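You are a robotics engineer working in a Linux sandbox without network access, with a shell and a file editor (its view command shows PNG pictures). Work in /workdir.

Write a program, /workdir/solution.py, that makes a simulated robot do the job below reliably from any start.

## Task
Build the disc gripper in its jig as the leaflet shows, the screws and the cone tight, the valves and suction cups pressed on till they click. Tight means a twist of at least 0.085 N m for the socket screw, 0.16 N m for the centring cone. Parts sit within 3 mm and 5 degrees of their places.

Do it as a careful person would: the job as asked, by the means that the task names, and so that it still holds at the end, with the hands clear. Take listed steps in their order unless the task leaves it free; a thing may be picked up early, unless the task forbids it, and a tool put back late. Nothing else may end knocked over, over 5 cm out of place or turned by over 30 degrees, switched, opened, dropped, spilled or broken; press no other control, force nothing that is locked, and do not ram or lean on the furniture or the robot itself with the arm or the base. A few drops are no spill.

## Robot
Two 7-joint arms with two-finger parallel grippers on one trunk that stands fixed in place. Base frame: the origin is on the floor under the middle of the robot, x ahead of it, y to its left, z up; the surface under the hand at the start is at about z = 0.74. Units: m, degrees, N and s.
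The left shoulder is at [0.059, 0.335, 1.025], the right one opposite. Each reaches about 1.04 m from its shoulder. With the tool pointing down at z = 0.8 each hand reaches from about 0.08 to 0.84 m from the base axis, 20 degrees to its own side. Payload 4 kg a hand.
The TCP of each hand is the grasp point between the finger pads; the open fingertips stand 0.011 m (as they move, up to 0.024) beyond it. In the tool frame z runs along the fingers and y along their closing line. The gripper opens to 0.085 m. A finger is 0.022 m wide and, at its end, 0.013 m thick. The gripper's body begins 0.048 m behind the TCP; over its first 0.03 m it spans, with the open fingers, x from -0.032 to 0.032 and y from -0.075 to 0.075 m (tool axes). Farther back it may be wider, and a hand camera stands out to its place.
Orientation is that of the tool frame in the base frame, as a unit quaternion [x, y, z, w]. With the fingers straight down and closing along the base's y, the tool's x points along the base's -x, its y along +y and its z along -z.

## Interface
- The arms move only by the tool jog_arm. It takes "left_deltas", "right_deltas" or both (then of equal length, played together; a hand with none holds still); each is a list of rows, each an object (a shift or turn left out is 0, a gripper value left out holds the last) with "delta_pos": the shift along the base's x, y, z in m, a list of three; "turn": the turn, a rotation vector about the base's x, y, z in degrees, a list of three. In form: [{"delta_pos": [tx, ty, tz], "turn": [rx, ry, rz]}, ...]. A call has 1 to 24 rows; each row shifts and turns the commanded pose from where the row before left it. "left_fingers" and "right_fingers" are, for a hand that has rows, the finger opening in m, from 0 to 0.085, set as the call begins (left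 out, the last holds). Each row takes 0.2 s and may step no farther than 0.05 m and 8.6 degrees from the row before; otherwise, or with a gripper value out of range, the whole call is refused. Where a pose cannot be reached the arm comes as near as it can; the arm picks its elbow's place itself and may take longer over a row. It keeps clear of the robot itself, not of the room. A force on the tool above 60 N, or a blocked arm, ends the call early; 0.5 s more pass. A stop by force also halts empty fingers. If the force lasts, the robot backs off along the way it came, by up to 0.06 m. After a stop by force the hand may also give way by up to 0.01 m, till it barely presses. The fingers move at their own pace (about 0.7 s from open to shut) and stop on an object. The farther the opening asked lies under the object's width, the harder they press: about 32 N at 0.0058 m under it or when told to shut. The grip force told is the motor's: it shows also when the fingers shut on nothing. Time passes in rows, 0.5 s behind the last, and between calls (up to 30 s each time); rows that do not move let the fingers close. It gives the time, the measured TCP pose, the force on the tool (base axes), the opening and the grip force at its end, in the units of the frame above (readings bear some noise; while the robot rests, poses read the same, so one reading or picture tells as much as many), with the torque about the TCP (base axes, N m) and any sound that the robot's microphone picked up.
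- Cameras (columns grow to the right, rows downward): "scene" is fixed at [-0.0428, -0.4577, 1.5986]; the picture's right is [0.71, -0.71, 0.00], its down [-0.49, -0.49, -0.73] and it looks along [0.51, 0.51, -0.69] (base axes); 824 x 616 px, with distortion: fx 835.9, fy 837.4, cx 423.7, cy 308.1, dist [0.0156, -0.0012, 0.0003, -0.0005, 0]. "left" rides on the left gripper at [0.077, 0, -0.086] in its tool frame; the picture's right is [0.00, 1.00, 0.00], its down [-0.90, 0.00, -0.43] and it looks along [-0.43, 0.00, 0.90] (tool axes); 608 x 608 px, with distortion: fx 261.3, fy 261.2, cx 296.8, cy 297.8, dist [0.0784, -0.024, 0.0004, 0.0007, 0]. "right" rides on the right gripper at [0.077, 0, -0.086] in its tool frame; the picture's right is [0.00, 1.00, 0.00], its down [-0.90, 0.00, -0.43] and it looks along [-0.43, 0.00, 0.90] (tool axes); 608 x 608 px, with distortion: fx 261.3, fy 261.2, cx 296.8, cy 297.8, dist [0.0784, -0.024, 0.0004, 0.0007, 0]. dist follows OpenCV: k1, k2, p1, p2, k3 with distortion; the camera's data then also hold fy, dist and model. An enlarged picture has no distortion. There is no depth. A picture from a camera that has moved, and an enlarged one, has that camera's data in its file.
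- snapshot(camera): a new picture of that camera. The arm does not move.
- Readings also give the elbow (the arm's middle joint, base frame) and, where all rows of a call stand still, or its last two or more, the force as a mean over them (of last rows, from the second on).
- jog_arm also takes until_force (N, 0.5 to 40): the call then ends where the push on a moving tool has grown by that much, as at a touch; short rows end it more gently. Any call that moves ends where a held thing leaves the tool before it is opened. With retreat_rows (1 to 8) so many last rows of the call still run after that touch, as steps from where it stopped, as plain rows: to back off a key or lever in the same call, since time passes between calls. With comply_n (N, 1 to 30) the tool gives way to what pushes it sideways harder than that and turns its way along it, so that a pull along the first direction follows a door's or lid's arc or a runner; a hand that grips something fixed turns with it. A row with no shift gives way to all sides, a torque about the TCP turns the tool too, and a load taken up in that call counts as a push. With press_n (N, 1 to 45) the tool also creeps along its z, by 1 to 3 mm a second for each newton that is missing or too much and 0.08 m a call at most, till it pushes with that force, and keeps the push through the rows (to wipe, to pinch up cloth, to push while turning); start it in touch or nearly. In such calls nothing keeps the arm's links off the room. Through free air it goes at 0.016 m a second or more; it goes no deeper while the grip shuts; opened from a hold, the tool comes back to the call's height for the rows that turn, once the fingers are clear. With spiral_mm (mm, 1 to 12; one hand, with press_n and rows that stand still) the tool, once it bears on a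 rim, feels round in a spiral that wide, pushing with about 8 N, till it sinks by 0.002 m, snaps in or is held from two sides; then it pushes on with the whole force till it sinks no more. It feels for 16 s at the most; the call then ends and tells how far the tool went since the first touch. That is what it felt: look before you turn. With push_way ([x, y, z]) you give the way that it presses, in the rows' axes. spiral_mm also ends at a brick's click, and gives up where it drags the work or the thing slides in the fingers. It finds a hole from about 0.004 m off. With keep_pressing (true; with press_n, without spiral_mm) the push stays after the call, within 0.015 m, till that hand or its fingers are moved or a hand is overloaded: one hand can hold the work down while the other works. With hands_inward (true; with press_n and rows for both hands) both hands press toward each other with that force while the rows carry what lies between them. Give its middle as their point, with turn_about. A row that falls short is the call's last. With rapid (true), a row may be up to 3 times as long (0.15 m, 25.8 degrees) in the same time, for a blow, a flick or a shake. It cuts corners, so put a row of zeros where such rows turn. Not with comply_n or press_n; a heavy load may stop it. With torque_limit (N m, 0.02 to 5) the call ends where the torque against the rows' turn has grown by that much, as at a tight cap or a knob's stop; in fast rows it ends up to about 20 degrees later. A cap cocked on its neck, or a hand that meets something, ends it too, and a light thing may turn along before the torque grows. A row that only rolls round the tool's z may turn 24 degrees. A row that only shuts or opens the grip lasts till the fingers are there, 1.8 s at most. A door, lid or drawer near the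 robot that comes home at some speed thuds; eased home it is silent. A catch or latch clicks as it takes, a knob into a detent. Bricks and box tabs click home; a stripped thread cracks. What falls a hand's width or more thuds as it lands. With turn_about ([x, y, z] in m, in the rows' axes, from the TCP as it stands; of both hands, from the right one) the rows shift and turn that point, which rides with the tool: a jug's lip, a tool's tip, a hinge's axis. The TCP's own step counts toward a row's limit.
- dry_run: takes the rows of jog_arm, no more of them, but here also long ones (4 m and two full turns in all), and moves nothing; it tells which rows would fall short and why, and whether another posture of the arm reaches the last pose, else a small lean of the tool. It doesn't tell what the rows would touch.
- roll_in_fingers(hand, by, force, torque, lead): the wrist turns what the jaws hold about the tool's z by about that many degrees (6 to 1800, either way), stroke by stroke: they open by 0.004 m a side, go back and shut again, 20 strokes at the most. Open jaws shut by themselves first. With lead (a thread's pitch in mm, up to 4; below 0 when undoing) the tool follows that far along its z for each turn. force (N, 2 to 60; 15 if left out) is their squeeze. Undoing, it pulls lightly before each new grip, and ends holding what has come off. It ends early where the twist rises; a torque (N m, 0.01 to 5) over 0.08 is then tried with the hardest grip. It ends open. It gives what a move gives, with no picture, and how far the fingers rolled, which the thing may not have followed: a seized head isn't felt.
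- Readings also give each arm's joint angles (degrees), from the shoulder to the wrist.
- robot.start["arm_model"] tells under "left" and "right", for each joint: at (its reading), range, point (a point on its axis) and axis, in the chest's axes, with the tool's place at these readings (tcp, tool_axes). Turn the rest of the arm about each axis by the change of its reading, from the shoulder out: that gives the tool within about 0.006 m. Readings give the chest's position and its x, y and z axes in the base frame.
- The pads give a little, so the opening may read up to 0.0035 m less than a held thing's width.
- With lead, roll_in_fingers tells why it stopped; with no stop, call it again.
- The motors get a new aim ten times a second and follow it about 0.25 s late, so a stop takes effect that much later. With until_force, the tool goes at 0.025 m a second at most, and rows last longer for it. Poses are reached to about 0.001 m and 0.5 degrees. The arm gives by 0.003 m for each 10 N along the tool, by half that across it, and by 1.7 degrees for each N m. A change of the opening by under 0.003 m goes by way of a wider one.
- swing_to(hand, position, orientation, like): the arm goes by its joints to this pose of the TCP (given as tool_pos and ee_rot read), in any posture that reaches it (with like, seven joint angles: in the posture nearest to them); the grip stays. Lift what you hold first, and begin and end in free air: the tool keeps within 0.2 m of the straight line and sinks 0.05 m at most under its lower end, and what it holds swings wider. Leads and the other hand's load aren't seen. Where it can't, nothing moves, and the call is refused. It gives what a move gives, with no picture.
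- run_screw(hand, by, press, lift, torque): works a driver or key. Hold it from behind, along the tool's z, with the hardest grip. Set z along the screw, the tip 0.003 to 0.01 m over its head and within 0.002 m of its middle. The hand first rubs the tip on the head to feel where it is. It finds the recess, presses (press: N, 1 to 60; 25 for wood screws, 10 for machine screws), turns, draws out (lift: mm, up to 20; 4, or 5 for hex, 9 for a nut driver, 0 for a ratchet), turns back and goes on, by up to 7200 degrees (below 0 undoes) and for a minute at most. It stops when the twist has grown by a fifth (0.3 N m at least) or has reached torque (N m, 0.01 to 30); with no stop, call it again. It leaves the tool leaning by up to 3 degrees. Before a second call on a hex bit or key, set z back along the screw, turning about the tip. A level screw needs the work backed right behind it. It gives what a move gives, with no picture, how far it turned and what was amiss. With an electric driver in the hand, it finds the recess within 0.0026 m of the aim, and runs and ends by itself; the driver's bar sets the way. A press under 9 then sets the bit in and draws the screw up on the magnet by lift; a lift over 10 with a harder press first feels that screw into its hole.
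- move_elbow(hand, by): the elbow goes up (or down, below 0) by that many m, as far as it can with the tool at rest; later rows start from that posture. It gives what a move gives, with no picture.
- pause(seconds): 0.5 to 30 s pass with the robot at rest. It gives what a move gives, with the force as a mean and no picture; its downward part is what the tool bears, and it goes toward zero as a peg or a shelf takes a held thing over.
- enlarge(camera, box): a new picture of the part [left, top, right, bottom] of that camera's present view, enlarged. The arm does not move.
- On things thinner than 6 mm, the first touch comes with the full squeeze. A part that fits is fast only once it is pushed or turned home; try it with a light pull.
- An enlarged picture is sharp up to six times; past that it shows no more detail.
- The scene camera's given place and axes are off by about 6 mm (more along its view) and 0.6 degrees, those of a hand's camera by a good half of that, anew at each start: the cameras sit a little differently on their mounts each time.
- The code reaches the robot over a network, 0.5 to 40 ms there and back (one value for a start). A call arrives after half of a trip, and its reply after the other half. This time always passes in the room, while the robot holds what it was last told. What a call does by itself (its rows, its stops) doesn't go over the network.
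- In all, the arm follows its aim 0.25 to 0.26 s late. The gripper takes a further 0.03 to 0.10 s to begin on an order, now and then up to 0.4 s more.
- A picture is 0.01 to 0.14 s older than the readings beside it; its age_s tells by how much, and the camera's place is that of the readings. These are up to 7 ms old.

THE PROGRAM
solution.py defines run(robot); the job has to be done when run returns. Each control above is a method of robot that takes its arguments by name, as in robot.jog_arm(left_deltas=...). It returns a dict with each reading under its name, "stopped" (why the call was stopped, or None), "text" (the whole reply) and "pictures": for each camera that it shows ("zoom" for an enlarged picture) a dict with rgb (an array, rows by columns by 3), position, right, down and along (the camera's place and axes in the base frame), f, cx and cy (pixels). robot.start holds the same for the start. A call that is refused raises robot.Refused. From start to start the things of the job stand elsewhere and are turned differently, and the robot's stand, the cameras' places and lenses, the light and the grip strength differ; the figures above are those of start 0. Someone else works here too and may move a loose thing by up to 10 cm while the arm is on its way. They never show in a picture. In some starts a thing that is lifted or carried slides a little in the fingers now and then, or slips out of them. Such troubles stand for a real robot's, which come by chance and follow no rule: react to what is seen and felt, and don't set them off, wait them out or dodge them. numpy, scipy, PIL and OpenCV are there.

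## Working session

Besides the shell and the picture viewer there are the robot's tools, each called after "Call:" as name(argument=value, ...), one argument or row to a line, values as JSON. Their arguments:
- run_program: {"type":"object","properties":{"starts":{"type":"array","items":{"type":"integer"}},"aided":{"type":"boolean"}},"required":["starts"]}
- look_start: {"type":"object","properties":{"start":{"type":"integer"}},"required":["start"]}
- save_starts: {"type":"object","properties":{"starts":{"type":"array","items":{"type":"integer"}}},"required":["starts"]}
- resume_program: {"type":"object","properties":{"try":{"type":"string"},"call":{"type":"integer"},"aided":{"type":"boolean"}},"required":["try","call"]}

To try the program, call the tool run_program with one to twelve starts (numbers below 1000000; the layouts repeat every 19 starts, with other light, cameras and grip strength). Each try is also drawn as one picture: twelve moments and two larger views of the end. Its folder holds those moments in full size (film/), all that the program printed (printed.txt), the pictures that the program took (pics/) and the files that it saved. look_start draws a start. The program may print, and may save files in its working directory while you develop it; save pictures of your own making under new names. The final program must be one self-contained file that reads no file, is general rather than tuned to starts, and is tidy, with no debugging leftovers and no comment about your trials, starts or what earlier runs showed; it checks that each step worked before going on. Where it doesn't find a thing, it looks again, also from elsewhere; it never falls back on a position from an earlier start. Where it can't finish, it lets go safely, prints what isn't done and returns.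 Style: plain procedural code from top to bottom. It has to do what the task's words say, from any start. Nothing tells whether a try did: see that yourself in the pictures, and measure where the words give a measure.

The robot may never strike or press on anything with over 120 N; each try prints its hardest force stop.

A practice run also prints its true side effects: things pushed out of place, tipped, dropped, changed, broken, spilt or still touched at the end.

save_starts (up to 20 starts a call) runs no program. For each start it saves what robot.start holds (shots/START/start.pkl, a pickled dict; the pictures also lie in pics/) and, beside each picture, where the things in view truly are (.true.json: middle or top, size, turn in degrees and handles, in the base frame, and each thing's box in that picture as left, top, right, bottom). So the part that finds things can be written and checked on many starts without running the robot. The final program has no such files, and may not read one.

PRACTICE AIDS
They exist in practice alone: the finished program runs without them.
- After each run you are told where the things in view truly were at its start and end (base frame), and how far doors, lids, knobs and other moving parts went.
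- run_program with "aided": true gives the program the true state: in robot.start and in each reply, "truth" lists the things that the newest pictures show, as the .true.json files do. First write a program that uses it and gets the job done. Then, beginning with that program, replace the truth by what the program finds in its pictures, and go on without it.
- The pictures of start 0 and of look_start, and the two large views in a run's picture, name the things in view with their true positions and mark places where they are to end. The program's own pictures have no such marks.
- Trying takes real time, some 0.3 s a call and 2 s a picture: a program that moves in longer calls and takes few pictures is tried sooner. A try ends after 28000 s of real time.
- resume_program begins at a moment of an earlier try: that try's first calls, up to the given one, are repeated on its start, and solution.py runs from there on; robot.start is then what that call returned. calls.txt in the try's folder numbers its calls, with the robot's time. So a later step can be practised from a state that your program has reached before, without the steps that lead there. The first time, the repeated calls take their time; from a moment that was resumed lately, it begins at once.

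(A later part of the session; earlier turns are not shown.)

```bash
cd /workdir; cat > mz.py <<'E'
import sys,glob,os,cv2,numpy as np,json
d=sys.argv[1]; a,b=int(sys.argv[2]),int(sys.argv[3]); step=int(sys.argv[4]) if len(sys.argv)>4 else 1
fs=sorted(glob.glob(d+'/pics/*_zoom.png'),key=lambda f:int(os.path.basename(f).split('_')[0]))
fs=[f for f in fs if a<=int(os.path.basename(f).split('_')[0])<=b][::step]
print(len(fs)); W=260; c=6
ims=[]
for f in fs:
    im=cv2.resize(cv2.imread(f),(W,W),interpolation=cv2.INTER_AREA); cv2.putText(im,os.path.basename(f).split('_')[0],(3,18),0,.6,(0,255,255),2); ims.append(im)
while len(ims)%c: ims.append(np.zeros((W,W,3),np.uint8))
cv2.imwrite('/tmp/a.png',np.vstack([np.hstack(ims[i:i+c]) for i in range(0,len(ims),c)]))
E
python3 mz.py runs/041_start112 85 260; cat runs/041_start112/pics/101_zoom.json | head -30; awk '{print $1,$2,$4}' runs/041_start112/calls.txt | sed -n 150,620p | grep -v -e jog_arm -e enlarge | tr '\n' ';'
```

```text
38
{"position": [0.4575, 0.2382, 0.89], "right": [-0.1212, 0.9927, -0.0014], "down": [0.8969, 0.1101, 0.4284], "along": [0.4254, 0.0508, -0.9036], "f": 485.8, "cx": 306.5, "cy": 263.9, "age_s": 0.032}386 1109.2 roll_in_fingers;387 1159.4 roll_in_fingers;
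```

View /tmp/a.png

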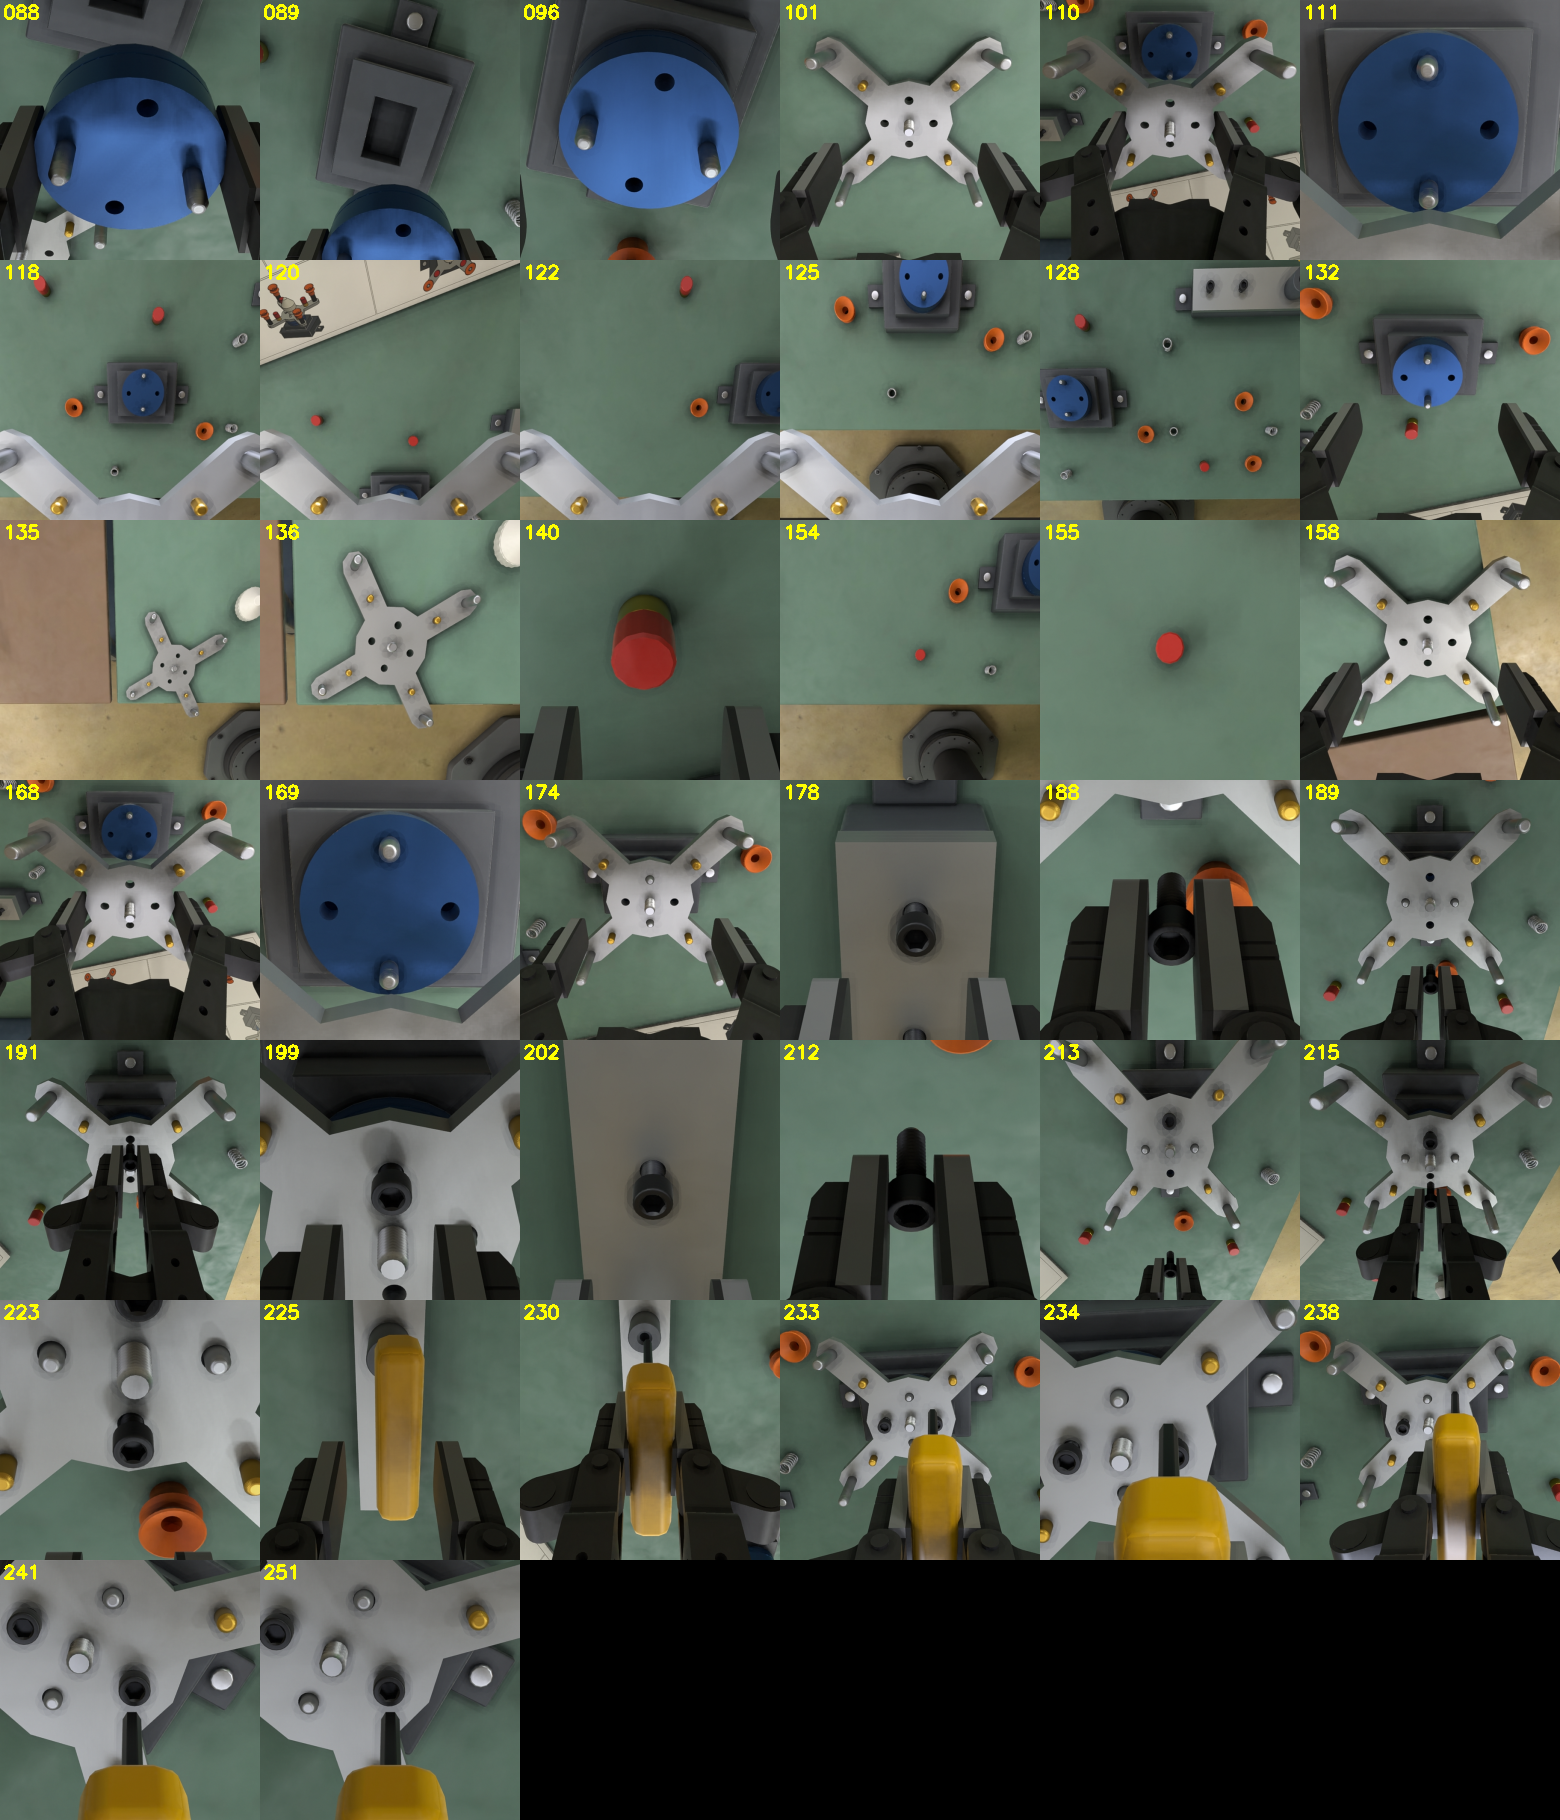

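```bash
cd /workdir; python3 mz.py runs/041_start112 640 830; awk '{print $1,$2,$4}' runs/041_start112/calls.txt | sed -n 520,640p | tr '\n' ';'
```

```text
45
520 1477.2 jog_arm;521 1478.9 jog_arm;522 1480.7 jog_arm;523 1480.7 enlarge;524 1485.9 jog_arm;525 1485.9 enlarge;526 1487.2 jog_arm;527 1489.6 jog_arm;528 1491.8 jog_arm;529 1492.5 jog_arm;530 1494.4 jog_arm;531 1496.4 jog_arm;532 1501.2 jog_arm;533 1501.2 enlarge;534 1502.2 enlarge;535 1507.7 jog_arm;536 1507.7 enlarge;537 1513.0 jog_arm;538 1513.9 jog_arm;539 1519.0 jog_arm;540 1520.8 jog_arm;541 1522.5 jog_arm;542 1522.5 enlarge;543 1531.3 jog_arm;544 1531.4 enlarge;545 1532.4 jog_arm;546 1534.8 jog_arm;547 1537.3 jog_arm;548 1538.1 jog_arm;549 1540.0 jog_arm;550 1541.9 jog_arm;551 1546.4 jog_arm;552 1546.4 enlarge;553 1547.7 enlarge;554 1555.1 jog_arm;555 1555.1 enlarge;556 1562.7 jog_arm;557 1565.9 jog_arm;558 1569.0 jog_arm;559 1572.2 jog_arm;560 1575.4 jog_arm;561 1577.9 jog_arm;562 1579.7 jog_arm;563 1586.8 jog_arm;564 1592.3 jog_arm;565 1593.0 jog_arm;566 1593.0 enlarge;567 1594.0 jog_arm;568 1596.3 jog_arm;569 1599.0 jog_arm;570 1599.7 jog_arm;571 1601.7 jog_arm;572 1603.6 jog_arm;573 1608.0 jog_arm;574 1608.0 enlarge;575 1609.3 enlarge;576 1617.3 jog_arm;577 1621.3 jog_arm;578 1625.3 jog_arm;579 1627.0 jog_arm;580 1628.8 jog_arm;581 1634.0 jog_arm;582 1638.1 jog_arm;583 1638.1 enlarge;584 1638.5 enlarge;585 1645.9 jog_arm;586 1651.7 jog_arm;587 1651.7 enlarge;588 1652.7 jog_arm;589 1655.0 jog_arm;590 1657.5 jog_arm;591 1658.2 jog_arm;592 1660.1 jog_arm;593 1662.1 jog_arm;594 1665.9 jog_arm;595 1665.9 enlarge;596 1667.2 enlarge;597 1674.7 jog_arm;598 1678.7 jog_arm;599 1682.3 jog_arm;600 1684.1 jog_arm;601 1685.8 jog_arm;602 1691.0 jog_arm;603 1694.9 jog_arm;604 1694.9 enlarge;605 1695.3 enlarge;606 1701.9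 jog_arm;607 1707.5 jog_arm;608 1707.5 enlarge;609 1708.5 jog_arm;610 1710.8 jog_arm;611 1713.4 jog_arm;612 1714.1 jog_arm;613 1716.1 jog_arm;614 1718.0 jog_arm;615 1721.8 jog_arm;616 1721.8 enlarge;617 1722.9 enlarge;618 1732.2 jog_arm;619 1736.3 jog_arm;620 1740.2 jog_arm;621 1741.9 jog_arm;622 1743.6 jog_arm;623 1748.9 jog_arm;624 1752.8 jog_arm;625 1752.8 enlarge;626 1753.2 enlarge;627 1760.3 jog_arm;628 1766.0 jog_arm;629 1766.9 jog_arm;630 1766.9 enlarge;631 1767.9 jog_arm;632 1770.2 jog_arm;633 1772.4 jog_arm;634 1773.2 jog_arm;635 1775.1 jog_arm;636 1777.0 jog_arm;637 1782.0 jog_arm;638 1782.0 enlarge;639 1783.4 enlarge;640 1792.3 jog_arm;
```

View /tmp/a.png

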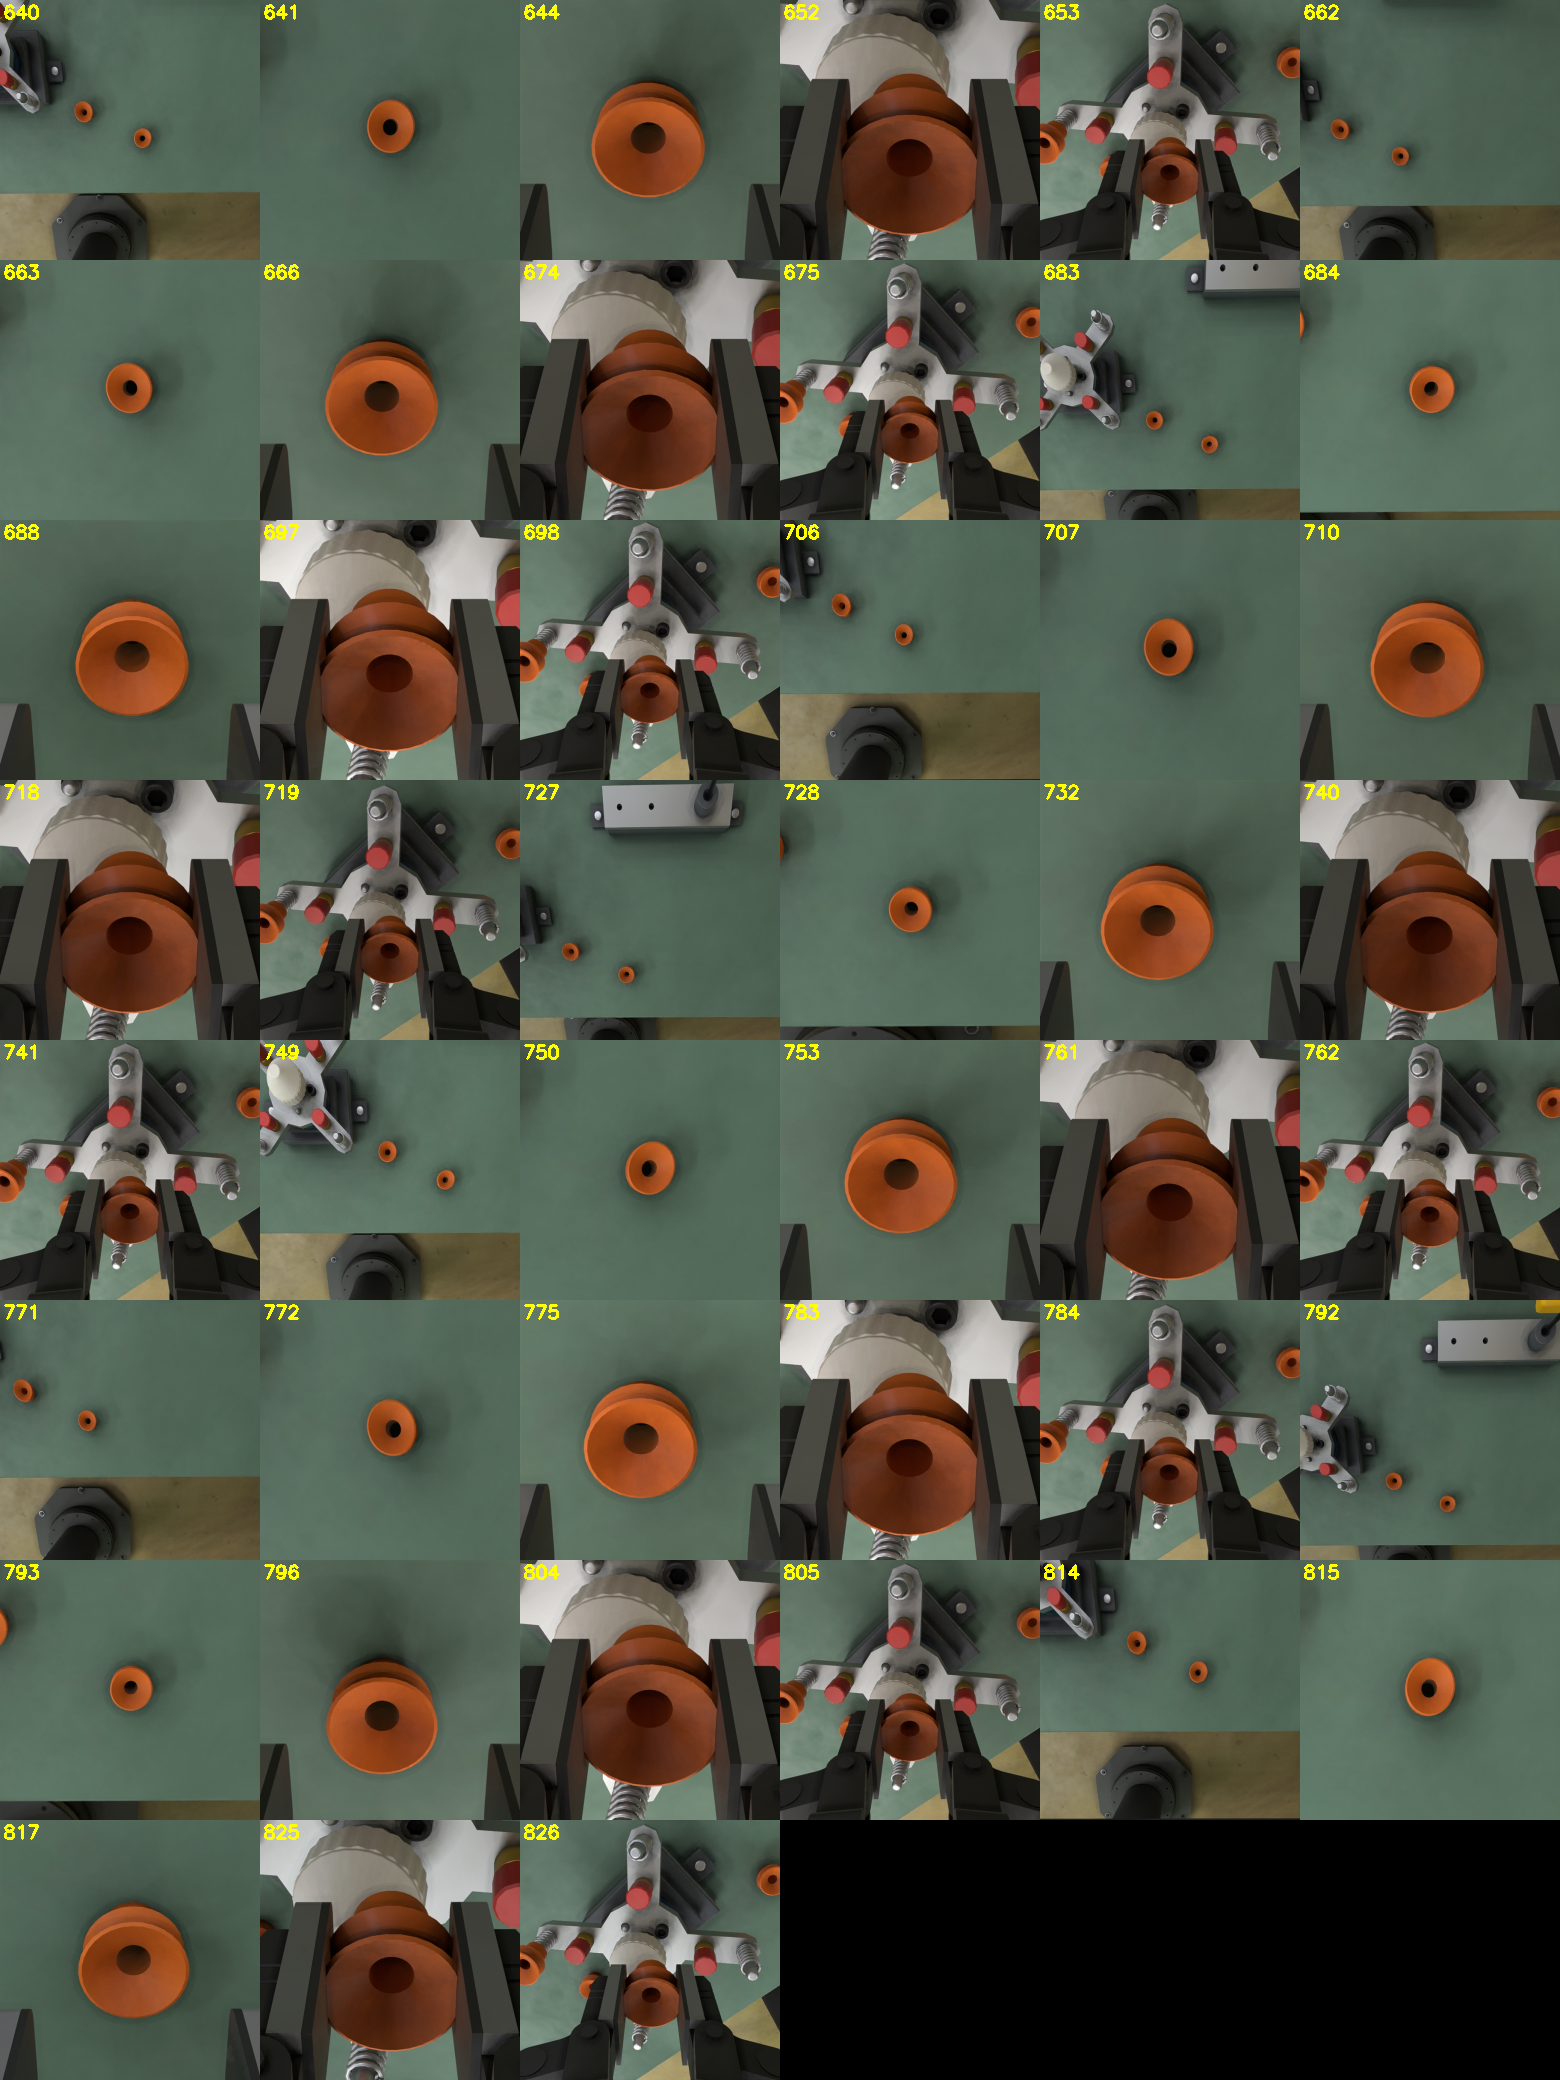

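```bash
cd /workdir; cat p_arm.py
```

```text
# ---------------------------------------------------------------- moving the arms

TABLE = 0.74
DOWN = rotation([0, 180, 0])
CAMERA_MOUNT = pose_of([0.0766, 0, -0.0866], rotation([0, -25.5, 0]) @ rotation([0, 0, 90]))
LENS = np.array([[261.3, 0, 296.8], [0, 261.2, 297.8], [0, 0, 1]])
DISTORTION = np.array([0.0784, -0.024, 0.0004, 0.0007, 0])
WRIST_TO_TCP = 0.3095
UPPER_ARM, FOREARM = 0.421, 0.314
ARM_LENGTH = 0.724
HOVER = 0.045
LEANS = (0, 12, -12, 24, -24)
STEEP_LEANS = (0, 15, -15, 35, -35, 45, 55)
LEAST_ROOM = 0.0007
GIVE = 0.00055
KEY_LENGTH = 0.107
RECESS = 0.0043
LEAD = 0.001
SCREW_TORQUE = 0.16
CONE_TORQUE = 0.25


class Trouble(Exception):
    """A step did not go as planned, and may be tried again."""


class Refusal(Trouble):
    """The robot has refused a call, and nothing has moved."""


class GiveUp(Exception):
    """The job cannot be finished."""


def forget(job, part):
    """Strikes the part off the list of known things, so that it is looked for again."""
    job.things.remove(part)
    job.last_seen = middle_of(part)


def lost(job, part, what):
    """A place that has come to nothing twice is passed over in the search, till all others have been tried."""
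    forget(job, part)
    job.duds.append(job.last_seen)
    return Trouble(f"the {part.kind.name} {what}")


def tool_pose(position, yaw, lean=(0, 0, 0)):
    return pose_of(position, rotation(lean) @ rotation([0, 0, yaw]) @ DOWN)


def tool_lean(pose):
    return unit(np.cross(-UP, pose[:3, 2])) * (180 - lean_of(pose))


def wrist_of(pose):
    return pose[:3, 3] - WRIST_TO_TCP * pose[:3, 2]


def bearing(hand, position):
    return np.degrees(np.arctan2(position[1] - hand.shoulder[1], position[0] - hand.shoulder[0]))


def wrist_roll(hand, pose):
    """How far the tool is turned from the middle of the wrist's travel."""
    yaw = yaw_of(pose_of(turn=rotation(-tool_lean(pose)) @ pose[:3, :3]))
    return wrap(yaw - bearing(hand, wrist_of(pose)) - 160 * hand.sign)


def tool_yaw(hand, pose):
    """The tool's yaw, counted on through the wrist's travel."""
    return wrist_roll(hand, pose) + bearing(hand, wrist_of(pose)) + 160 * hand.sign


def stretch(hand, pose):
    return np.linalg.norm(wrist_of(pose) - hand.shoulder)


def wrist_bend(hand, pose):
    """The angle between forearm and fingers, with the elbow up."""
    length, line = stretch(hand, pose), unit(wrist_of(pose) - hand.shoulder)
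    along = (FOREARM ** 2 + length ** 2 - UPPER_ARM ** 2) / (2 * length * FOREARM)
    forearm = line * along - unit(UP - line[2] * line) * np.sqrt(1 - along ** 2)
    return np.degrees(np.arccos(forearm @ pose[:3, 2]))


def read_pose(reply, side):
    return pose_of(reply[side + "_tool_pos"], Rotation.from_quat(reply[side + "_ee_rot"]).as_matrix())


def new_hand(reply, side):
    """pose: where the hand is thought to be. readings: how many that rests on. missed: poses it fell short of."""
    sign = 1 if side == "left" else -1
    return SimpleNamespace(side=side, sign=sign, shoulder=np.array([0.06, 0.33 * sign, 1.025]), mount=CAMERA_MOUNT,
                           pose=read_pose(reply, side), readings=0, missed=[],
                           opening=reply[side + "_opening"], part=None, grip=None, width=0)


def blend_in(hand, reading):
    """Weighs a noisy reading against where the hand was sent."""
    change = difference(reading, hand.pose)
    far_off = np.linalg.norm(change[:3]) > 4.5 * MM or np.linalg.norm(change[3:]) > 1.5
    hand.readings = 1 if far_off else hand.readings + 1
    hand.pose = nudged(hand.pose, change / np.repeat([hand.readings, min(hand.readings, 2)], 3))


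def command(job, hand, control, moves=True, /, **arguments):
    """Runs one of the robot's controls and takes in the hand's readings."""
    try:
        reply = job.reply = getattr(job.robot, control)(**arguments)
    except job.robot.Refused as refusal:
        hand.pose, hand.readings = read_pose(job.reply, hand.side), 0
        raise Refusal(f"the robot refused a move: {refusal}")
    reading = read_pose(reply, hand.side)
    if "until_force" in arguments and "row's line" in reply["text"]:
        hand.pose, hand.readings = at_height(hand.pose, reading[2, 3]), 1
    elif reply["stopped"] or control != "jog_arm" or "press_n" in arguments or "out of reach" in reply["text"]:
        hand.pose, hand.readings = reading, 0
    elif moves and np.linalg.norm(reply[hand.side + "_force"]) < 3:
        blend_in(hand, reading)
    hand.opening = reply[hand.side + "_opening"]
    job.clicked |= "snap" in reply["text"]
    if hand.part and (hand.opening < hand.width - 0.005 or "left the tool" in reply["text"]):
        part, hand.part = hand.part, None
        part.pose = hand.pose @ hand.grip
        raise lost(job, part, "has slipped from the fingers")
    return reply


def poses_between(hand, start, end, shares):
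    yaws = tool_yaw(hand, start), tool_yaw(hand, end)
    if np.linalg.norm(difference(end, start)[3:]) < 20 and abs(wrist_roll(hand, start)) > 170:
        yaws = yaws[0], yaws[0] + wrap(yaws[1] - yaws[0])
    return [tool_pose((1 - s) * start[:3, 3] + s * end[:3, 3], (1 - s) * yaws[0] + s * yaws[1],
                      (1 - s) * tool_lean(start) + s * tool_lean(end)) for s in shares]


def rows_through(hand, corners, step):
    """Rows that lead through the poses, easing in and out of each leg, rounded as the robot rounds them."""
    poses = [hand.pose]
    for end in corners:
        sketch = poses_between(hand, poses[-1], end, np.linspace(0, 1, 5))
        legs = np.array([difference(b, a) for a, b in zip(sketch, sketch[1:])])
        size = 4 * max(np.linalg.norm(legs[:, :3], axis=1).max() / step, np.linalg.norm(legs[:, 3:], axis=1).max() / 8)
        count = int(np.ceil(size))
        paces = np.r_[0.5, np.ones(count - 1), 0.5] if count > 2 else np.ones(count)
        poses += poses_between(hand, poses[-1], end, np.cumsum(paces) / max(paces.sum(), 1))
    rows, reached = [], hand.pose
    for pose in poses[1:]:
        change = difference(pose, reached)
        rows.append(np.r_[change[:3].round(4), change[3:].round(1)])
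        reached = nudged(reached, rows[-1])
    return rows


def move(job, hand, *corners, step=0.035, fingers=None, rest=1, **options):
    """Moves through the poses in straight lines. Tells whether a touch that it felt for has stopped it."""
    changes = rows_through(hand, corners, step) + [np.zeros(6)] * rest
    if fingers is not None:
        options[hand.side + "_fingers"] = float(fingers)
    for first in range(0, len(changes), 24):
        batch = changes[first:first + 24]
        for change in batch:
            hand.pose = nudged(hand.pose, change)
        options[hand.side + "_deltas"] = [{"delta_pos": c[:3].tolist(), "turn": c[3:].tolist()} for c in batch]
        if command(job, hand, "jog_arm", np.any(batch), **options)["stopped"]:
            if not options.keys() & {"until_force", "press_n", "torque_limit"}:
                raise Trouble(f"the {hand.side} arm was stopped: {job.reply['stopped']}")
            return True
        if "out of reach" in job.reply["text"]:
            break
    return False


def set_fingers(job, hand, opening):
    move(job, hand, fingers=opening, rest=5)
    return hand.opening


# ---------------------------------------------------------------- looking with a hand's camera

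def enlarged(job, hand, box):
    """What a picture shows is measured from the hand's pose, so later readings may hardly change that pose."""
    hand.readings = max(hand.readings, 20)
    picture = job.robot.enlarge(camera=hand.side, box=[int(round(v)) for v in box])["pictures"]["zoom"]
    return {"rgb": np.asarray(picture["rgb"]), "f": picture["f"], "centre": np.array([picture["cx"], picture["cy"]]),
            "pose": hand.pose @ hand.mount}


def view_of(job, hand, point, radius):
    """An enlarged picture of what lies within the radius of the point."""
    local = transform(inverse(hand.pose @ hand.mount), point)
    pixel = cv2.projectPoints(local[None], np.zeros(3), np.zeros(3), LENS, DISTORTION)[0].ravel()
    half = np.clip(LENS[0, 0] * radius / local[2], 50, 300)
    u, v = np.clip(pixel, half, 608 - half)
    return enlarged(job, hand, (u - half, v - half, u + half, v + half))


def pad_edges(opening):
    """The sharp edges of both finger pads, in the tool frame (mm)."""
    ends = []
    for side in (-1, 1):
        face, joint, back = (side * (opening / 2 + depth) for depth in (0.08, 1.66, 6.72))
        ends += [((11, y, -12.7), (11, y, 18)) for y in (face, joint, back)]
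        ends += [((11, face, -13.7), (11, back, -13.7)), ((10, face, -13.7), (-10, face, -13.7)),
                 ((-11, face, -13.7), (-11, joint + side, -13.7)), ((-11, face, -12.7), (-11, face, 18)),
                 ((10, face + side / 2, 21.96), (10, back - side / 2, 21.96))]
    return [strokes(*ends)]


def calibrate(job, hand):
    """Finds how the camera really sits on the hand, from a picture of the hand's own pads."""
    set_fingers(job, hand, 0.03)
    view = view_of(job, hand, transform(hand.pose, [0, 0, 0.003]), 0.029)
    view["pose"] = CAMERA_MOUNT
    pads = pad_edges(30.26)
    depths = [pose_of(CAMERA_MOUNT[:3, 2] * depth * MM) for depth in range(-12, 13)]
    seen, share = refine(view, pads, search(view, pads, depths, 0.009, level=False), [0.003] * 3 + [0.5] * 3)
    if share > 0.8:
        hand.mount = pose_of(turn=rotation([0, -0.12, 0])) @ inverse(seen) @ CAMERA_MOUNT
    return share > 0.8
```

```bash
cd /workdir; grep -n "^def \|^class " p_scan.py p_plan.py p_fit.py; sed -n '/^class Thing/,/^def calibrate/p' p_scan.py | head -150; cat pf.py; cat tr.sh
```

```text
p_scan.py:6:class Thing:
p_scan.py:21:def named(job, name):
p_scan.py:25:def missing(job):
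p_scan.py:29:def is_loose(thing):
p_scan.py:33:def is_standing(thing):
p_scan.py:37:def middle_of(thing):
p_scan.py:41:def neighbours(job, thing, gap):
p_scan.py:50:def resting(kind, place, turn):
p_scan.py:56:def shapes_round(job, thing):
p_scan.py:67:def shows_coils(view, pose):
p_scan.py:76:def measure(job, hand, thing, strict=False):
p_scan.py:101:def turns_at_rest(kind):
p_scan.py:112:def laid_on(view, kind, pixel, level, turn):
p_scan.py:118:def settle(view, thing):
p_scan.py:126:def evidence_for(job, view, thing):
p_scan.py:141:def pin_contrast(view, pose):
p_scan.py:148:def spun_to_fit(view, pose, spread, others):
p_scan.py:157:def fit_anyhow(job, view, thing, levels):
p_scan.py:200:def size_in_view(kind):
p_scan.py:204:def look_over(job, hand, part):
p_scan.py:212:def measure_grip(job, hand):
p_scan.py:238:def see_handle(job, hand):
p_scan.py:271:def cells_of(points):
p_scan.py:276:def grown(cells, margin):
p_scan.py:281:def bench_map(view):
p_scan.py:290:def shadow_of(kind, pose, bench):
p_scan.py:295:def blobs_of(cells):
p_scan.py:301:def mat_outline(mat):
p_scan.py:311:def fit_blob(view, bench, kind, blob):
p_scan.py:328:def levels_behind(job, eye, cells):
p_scan.py:341:def key_in_tube(job, view, place):
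p_scan.py:352:def inspect_blob(job, hand, kind, blob):
p_scan.py:364:def in_rack(rack):
p_scan.py:368:def take_stock(job, hand, closely):
p_scan.py:414:def lookout(hand, spot):
p_scan.py:424:def scan(job, place, closely):
p_scan.py:431:def places_on_bench(xs, ys):
p_scan.py:436:def look_round(job, places, closely=True):
p_scan.py:449:def look_in_places(job, guesses):
p_scan.py:461:def look_again(job):
p_scan.py:478:def far_wall(ground):
p_scan.py:487:def survey(job):
p_plan.py:5:def fingertip(opening):
p_plan.py:10:def hand_boxes(opening):
p_plan.py:18:def hand_shapes(opening):
p_plan.py:28:def pad_height(pose, opening):
p_plan.py:33:def obstacles(job, *left_out):
p_plan.py:39:def apart_from(points, kind, pose):
p_plan.py:44:def surroundings(job, part):
p_plan.py:51:def clearance(points, pose, opening, part=None, grip=None):
p_plan.py:63:def in_sight(points, pose, point):
p_plan.py:71:def within_reach(hand, *poses):
p_plan.py:84:def backed_off(pose, distance=HOVER):
p_plan.py:89:def drawn_in(hand, pose, x_limit):
p_plan.py:98:def route(job, hand, target, opening):
p_plan.py:122:def has_strayed(job, hand):
p_plan.py:128:def restore_posture(job, hand):
p_plan.py:142:def travel(job, hand, target, fingers=None):
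p_plan.py:164:def parked(hand):
p_fit.py:4:def hidden_by(drawing, points, eye):
p_fit.py:24:def edges_of(drawing, eye, spacing):
p_fit.py:62:def project(view, points):
p_fit.py:67:def ray_to_height(view, pixels, z):
p_fit.py:73:def in_picture(view, pixels, border=3):
p_fit.py:77:def log_brightness(view, points):
p_fit.py:82:def seen_edges(view, drawing, pose, others, spacing):
p_fit.py:96:def pixels_and_normals(view, pose, points, ways):
p_fit.py:102:def slopes_of(rgb, blur):
p_fit.py:109:def edge_maps(view, shrink):
p_fit.py:118:def search(view, drawing, poses, reach, others=(), level=True):
p_fit.py:149:def refine(view, drawing, pose, spread, others=(), prior=None):
p_fit.py:193:def refine_from_round(view, drawing, pose, step, spread, others=()):
p_fit.py:199:def silhouette(view, slices, pose, bare=0):
p_fit.py:210:def shrunk(view, size):
p_fit.py:216:def tints_of(rgb, pixel_size, shown=True):
class Thing:
    """A part or fixture that has been found.

    level: the height of what it lies on. doubtful: it needs a closer look before a hand takes it.
    turns: how far it has been screwed in.
    """
    kind: SimpleNamespace
    pose: np.ndarray
    level: float = TABLE
    mounted: bool = False
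    racked: bool = False
    doubtful: bool = False
    turns: float = 0


def named(job, name):
    return [thing for thing in job.things if thing.kind.name == name]


def missing(job):
    return [name for name, kind in KINDS.items() if len(named(job, name)) < kind.count]


def is_loose(thing):
    return not (thing.mounted or thing.racked)


def is_standing(thing):
    return lean_of(thing.pose) < 2


def middle_of(thing):
    return transform(thing.pose, [0, 0, thing.kind.height - min(thing.kind.height / 2, 0.015)])


def neighbours(job, thing, gap):
    """The loose things within the gap of this one, nearest first."""
    def distance(other):
        return np.linalg.norm((middle_of(other) - middle_of(thing))[:2]) - other.kind.radius - thing.kind.radius

    return sorted((other for other in job.things if other is not thing and is_loose(other) and distance(other) < gap),
                  key=distance)


def resting(kind, place, turn):
    """The pose in which a thing that is turned like this lies over the place and touches its level."""
    middle = turn @ [0, 0, kind.height - min(kind.height / 2, 0.015)]
    return pose_of(place - np.r_[middle[:2], (kind.points @ turn[2]).min()], turn)


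def shapes_round(job, thing):
    """What may hide parts of the thing: the fingers and its neighbours."""
    for hand in job.hands:
        if hand.part:
            hand.part.pose = hand.pose @ hand.grip
    near = [(other.kind.drawing, other.pose) for other in job.things if other is not thing
            and np.linalg.norm(other.pose[:2, 3] - thing.pose[:2, 3]) < thing.kind.radius + other.kind.radius + 0.09]
    return near + [(hand_shapes(hand.opening), hand.pose) for hand in job.hands
                   if np.linalg.norm(hand.pose[:3, 3] - thing.pose[:3, 3]) < 0.22]


def shows_coils(view, pose):
    """Whether light and dark stripes follow each other up a spring's near side, as they do not on a bare post."""
    eye = transform(inverse(pose), view["pose"][:3, 3])
    lines = spokes(6.6, np.degrees(np.arctan2(eye[1], eye[0])) - 40, 36)[:9]
    points = np.array([[(x, y, z) for z in np.arange(3, 17, 0.2)] for x, y in lines]) * MM
    light = log_brightness(view, transform(pose, points))
    return np.median(np.abs(ndimage.gaussian_filter1d(light, 1.5) - ndimage.gaussian_filter1d(light, 7))) > 0.035


def measure(job, hand, thing, strict=False):
    """Looks at a thing whose pose is nearly known and corrects its pose. Tells whether it was seen."""
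    kind = thing.kind
    view = view_of(job, hand, middle_of(thing), np.hypot(kind.radius, min(kind.height, 0.05) / 3) + 0.009)
    others = shapes_round(job, thing)
    has_yaw = kind.repeat or abs(lean_of(thing.pose) - 90) < 60
    spread, fits = [0.002, 0.002, 0.002, 0.2, 0.2, 2 if has_yaw else 0.01], []
    for yaws, rises in ((range(-4, 5, 2), (-1.2, 1.2)), (range(-3, 4, 2), (0,))):
        guesses = [nudged(thing.pose, np.array([0, 0, rise * MM, 0, 0, yaw]))
                   for yaw in (yaws if has_yaw else [0]) for rise in rises]
        fits.append(refine(view, kind.drawing, search(view, kind.drawing, guesses, 0.006, others), spread, others))
        if strict or fits[-1][1] > 0.75:
            break
    pose, share = max(fits, key=lambda fit: fit[1])
    if kind.radius < 0.015 or kind.name in ("key", "jig"):
        sight = middle_of(thing) - view["pose"][:3, 3]
        pose = shifted(pose, sight * (thing.pose[2, 3] - pose[2, 3]) / sight[2])
    seen = share >= kind.match * (1 if is_standing(thing) else 0.7) + 0.2 * strict
    if kind.name == "spring" and is_standing(thing) and pose[2, 3] > TABLE + 0.05:
        seen = seen and shows_coils(view, pose)
    if seen:
        thing.pose = pose
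    return seen


def turns_at_rest(kind):
    """The ways in which a thing may be turned when it has fallen."""
    if kind.name == "key":
        return [rotation([0, 0, heading]) @ rotation([0, tilt, 0])
                for tilt in kind.rests[1:] + kind.slants for heading in range(0, 360, 6)]
    return [rotation([0, 0, heading]) @ rotation([0, tilt, 0]) @ rotation([0, 0, spin - heading * (tilt < 45)])
            for tilt in kind.rests + kind.slants
            for heading in range(0, 360, 360 if tilt % 180 == 0 else 45 if tilt < 45 else 15 if kind.repeat else 10)
            for spin in range(0, kind.repeat or 1, 90 if kind.name == "block" else 6)]


def laid_on(view, kind, pixel, level, turn):
    """The pose of a thing that is turned like this, touches the level, and has its middle at the pixel."""
    height = middle_of(Thing(kind, resting(kind, UP * level, turn)))[2]
    return resting(kind, np.r_[ray_to_height(view, pixel, height)[:2], level], turn)


def settle(view, thing):
    """A thing that seems to lie nearly as it would on a flat floor is taken to lie just so."""
    miss = min((rest - lean_of(thing.pose) for rest in thing.kind.rests), key=abs)
    if abs(miss) < 8 and thing.kind.name != "plate":
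        turn = rotation(unit(np.cross(UP, thing.pose[:3, 2])) * miss) @ thing.pose[:3, :3]
        thing.pose = laid_on(view, thing.kind, project(view, middle_of(thing)), thing.level, turn)


def evidence_for(job, view, thing):
    """How each pixel speaks for or against the thing's tinted portion, and its bare one, being there."""
    mat, tints = tints_of(view["rgb"], np.linalg.norm(middle_of(thing) - view["pose"][:3, 3]) / view["f"])
    tint = thing.kind.tint
    own = ndimage.binary_fill_holes(ndimage.binary_closing(tints[tint], np.ones((3, 3))))
    known, alike = np.zeros((2, *own.shape), bool)
    for drawing, pose in shapes_round(job, thing):
        covered = ndimage.binary_dilation(silhouette(view, slices_of(drawing, 2), pose))
        known |= covered
        if tint in ("grey", "black") or any(drawing is kind.drawing for kind in KINDS.values() if kind.tint == tint):
            alike |= covered
    return (np.select([own & ~alike, mat & ~own], [1, -1], 0).astype(np.float32),
            np.select([mat | own, ~known], [-1, 1], 0).astype(np.float32))


def pin_contrast(view, pose):
    """How much lighter the places of the block's pins are than those of its holes."""
    spots = np.array([[(0, 19, 48), (0, -19, 48)], [(19, 0, 38), (-19, 0, 38)]]) * MM
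    pins, holes = log_brightness(view, transform(pose, spots))
    return pins.mean() - holes.mean()


def spun_to_fit(view, pose, spread, others):
    """Finds how the block is turned about its axis, of which its outline tells little."""
    pose, _ = refine(view, BLOCK, search(view, BLOCK, [pose], 0.004, others), spread, others)
    spins = [pose @ upright([0, 0, 0], angle) for angle in range(0, 180, 6)]
    if lean_of(pose) < 120:
        spins = sorted(spins, key=lambda spin: -pin_contrast(view, spin))[:8]
    return search(view, BLOCK, spins, 0.003, others)

import sys,re,glob
nums=lambda s:[float(x) for x in re.findall(r'-?\d+\.?\d*(?:e-?\d+)?',s)]
from collections import Counter
C=Counter()
for r in sum([sorted(glob.glob(f'runs/{a}*')) for a in sys.argv[1:]],[]):
    try: T=open(r+'/trace.txt').read().split('\n')
    except: continue
    cur=None
    for i,l in enumerate(T):
        w=l.split()
        if w[:1]==['grip']: cur=w[1]; G=nums(l); P=[]; sp=False; z0=None; nd=0; sn=False
        if cur not in('cup','valve'): continue
        if l.startswith('#') and 'press_n' in l:
            z=nums(l[l.index('}'):])
            if 'spiral' in l: sp=True; z0=z[2]; sn='snap' in l
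            else: P.append((nums(l[l.index('press_n'):])[0],z[2],z[7:10],'snap' in l))
        elif l.startswith('#') and 'until_force' in l and z0 is None: z0=nums(l[l.index('}'):])[2]; sn='snap' in l
        if w[:1]==['depth']:
            nd+=1
            if nd==1: D=nums(l)[:3]
            if nd==2:
                key=(cur,'spiral' if sp else 'direct',P[-1][0] if P else 0,P[-1][3] if P else sn); C[key]+=1
                if P and P[-1][0]>=20: print(r[5:],cur,'S' if sp else '-','gx',G[7],'sw',G[5],'D',D,*[f"| {p[0]:.0f}:{p[1]-z0:.1f} ({(p[2][0]**2+p[2][1]**2)**.5:.1f},{p[2][2]:.0f}){'*'*p[3]}" for p in P])
                cur=None
for k in sorted(C): print(k,C[k])
#!/bin/bash
# tr.sh RUN 'sed range' : compact trace
sed -n "$2p" runs/$1/trace.txt | sed -E "s/ e \[[^]]*\]//; s/ jog_ / /; s/ (J) \[([^]]*)\] E ([^ ]*)/${J:+ J[\2] E\3}/; s/'(left|right)_fingers': /f/; s/'//g; s/until_force: /uf/; s/  +/ /g; s/\[ /[/g; s/stopped in row [0-9]+ \((left|right) hand\): //; s/the commanded pose is now the measured one//; s/the (left|right) tool went since the first touch/went/" | if [ -z "$3" ]; then sed -E 's/ T \[[^]]*\]//'; else cat; fi | cut -c1-${W:-200}
```

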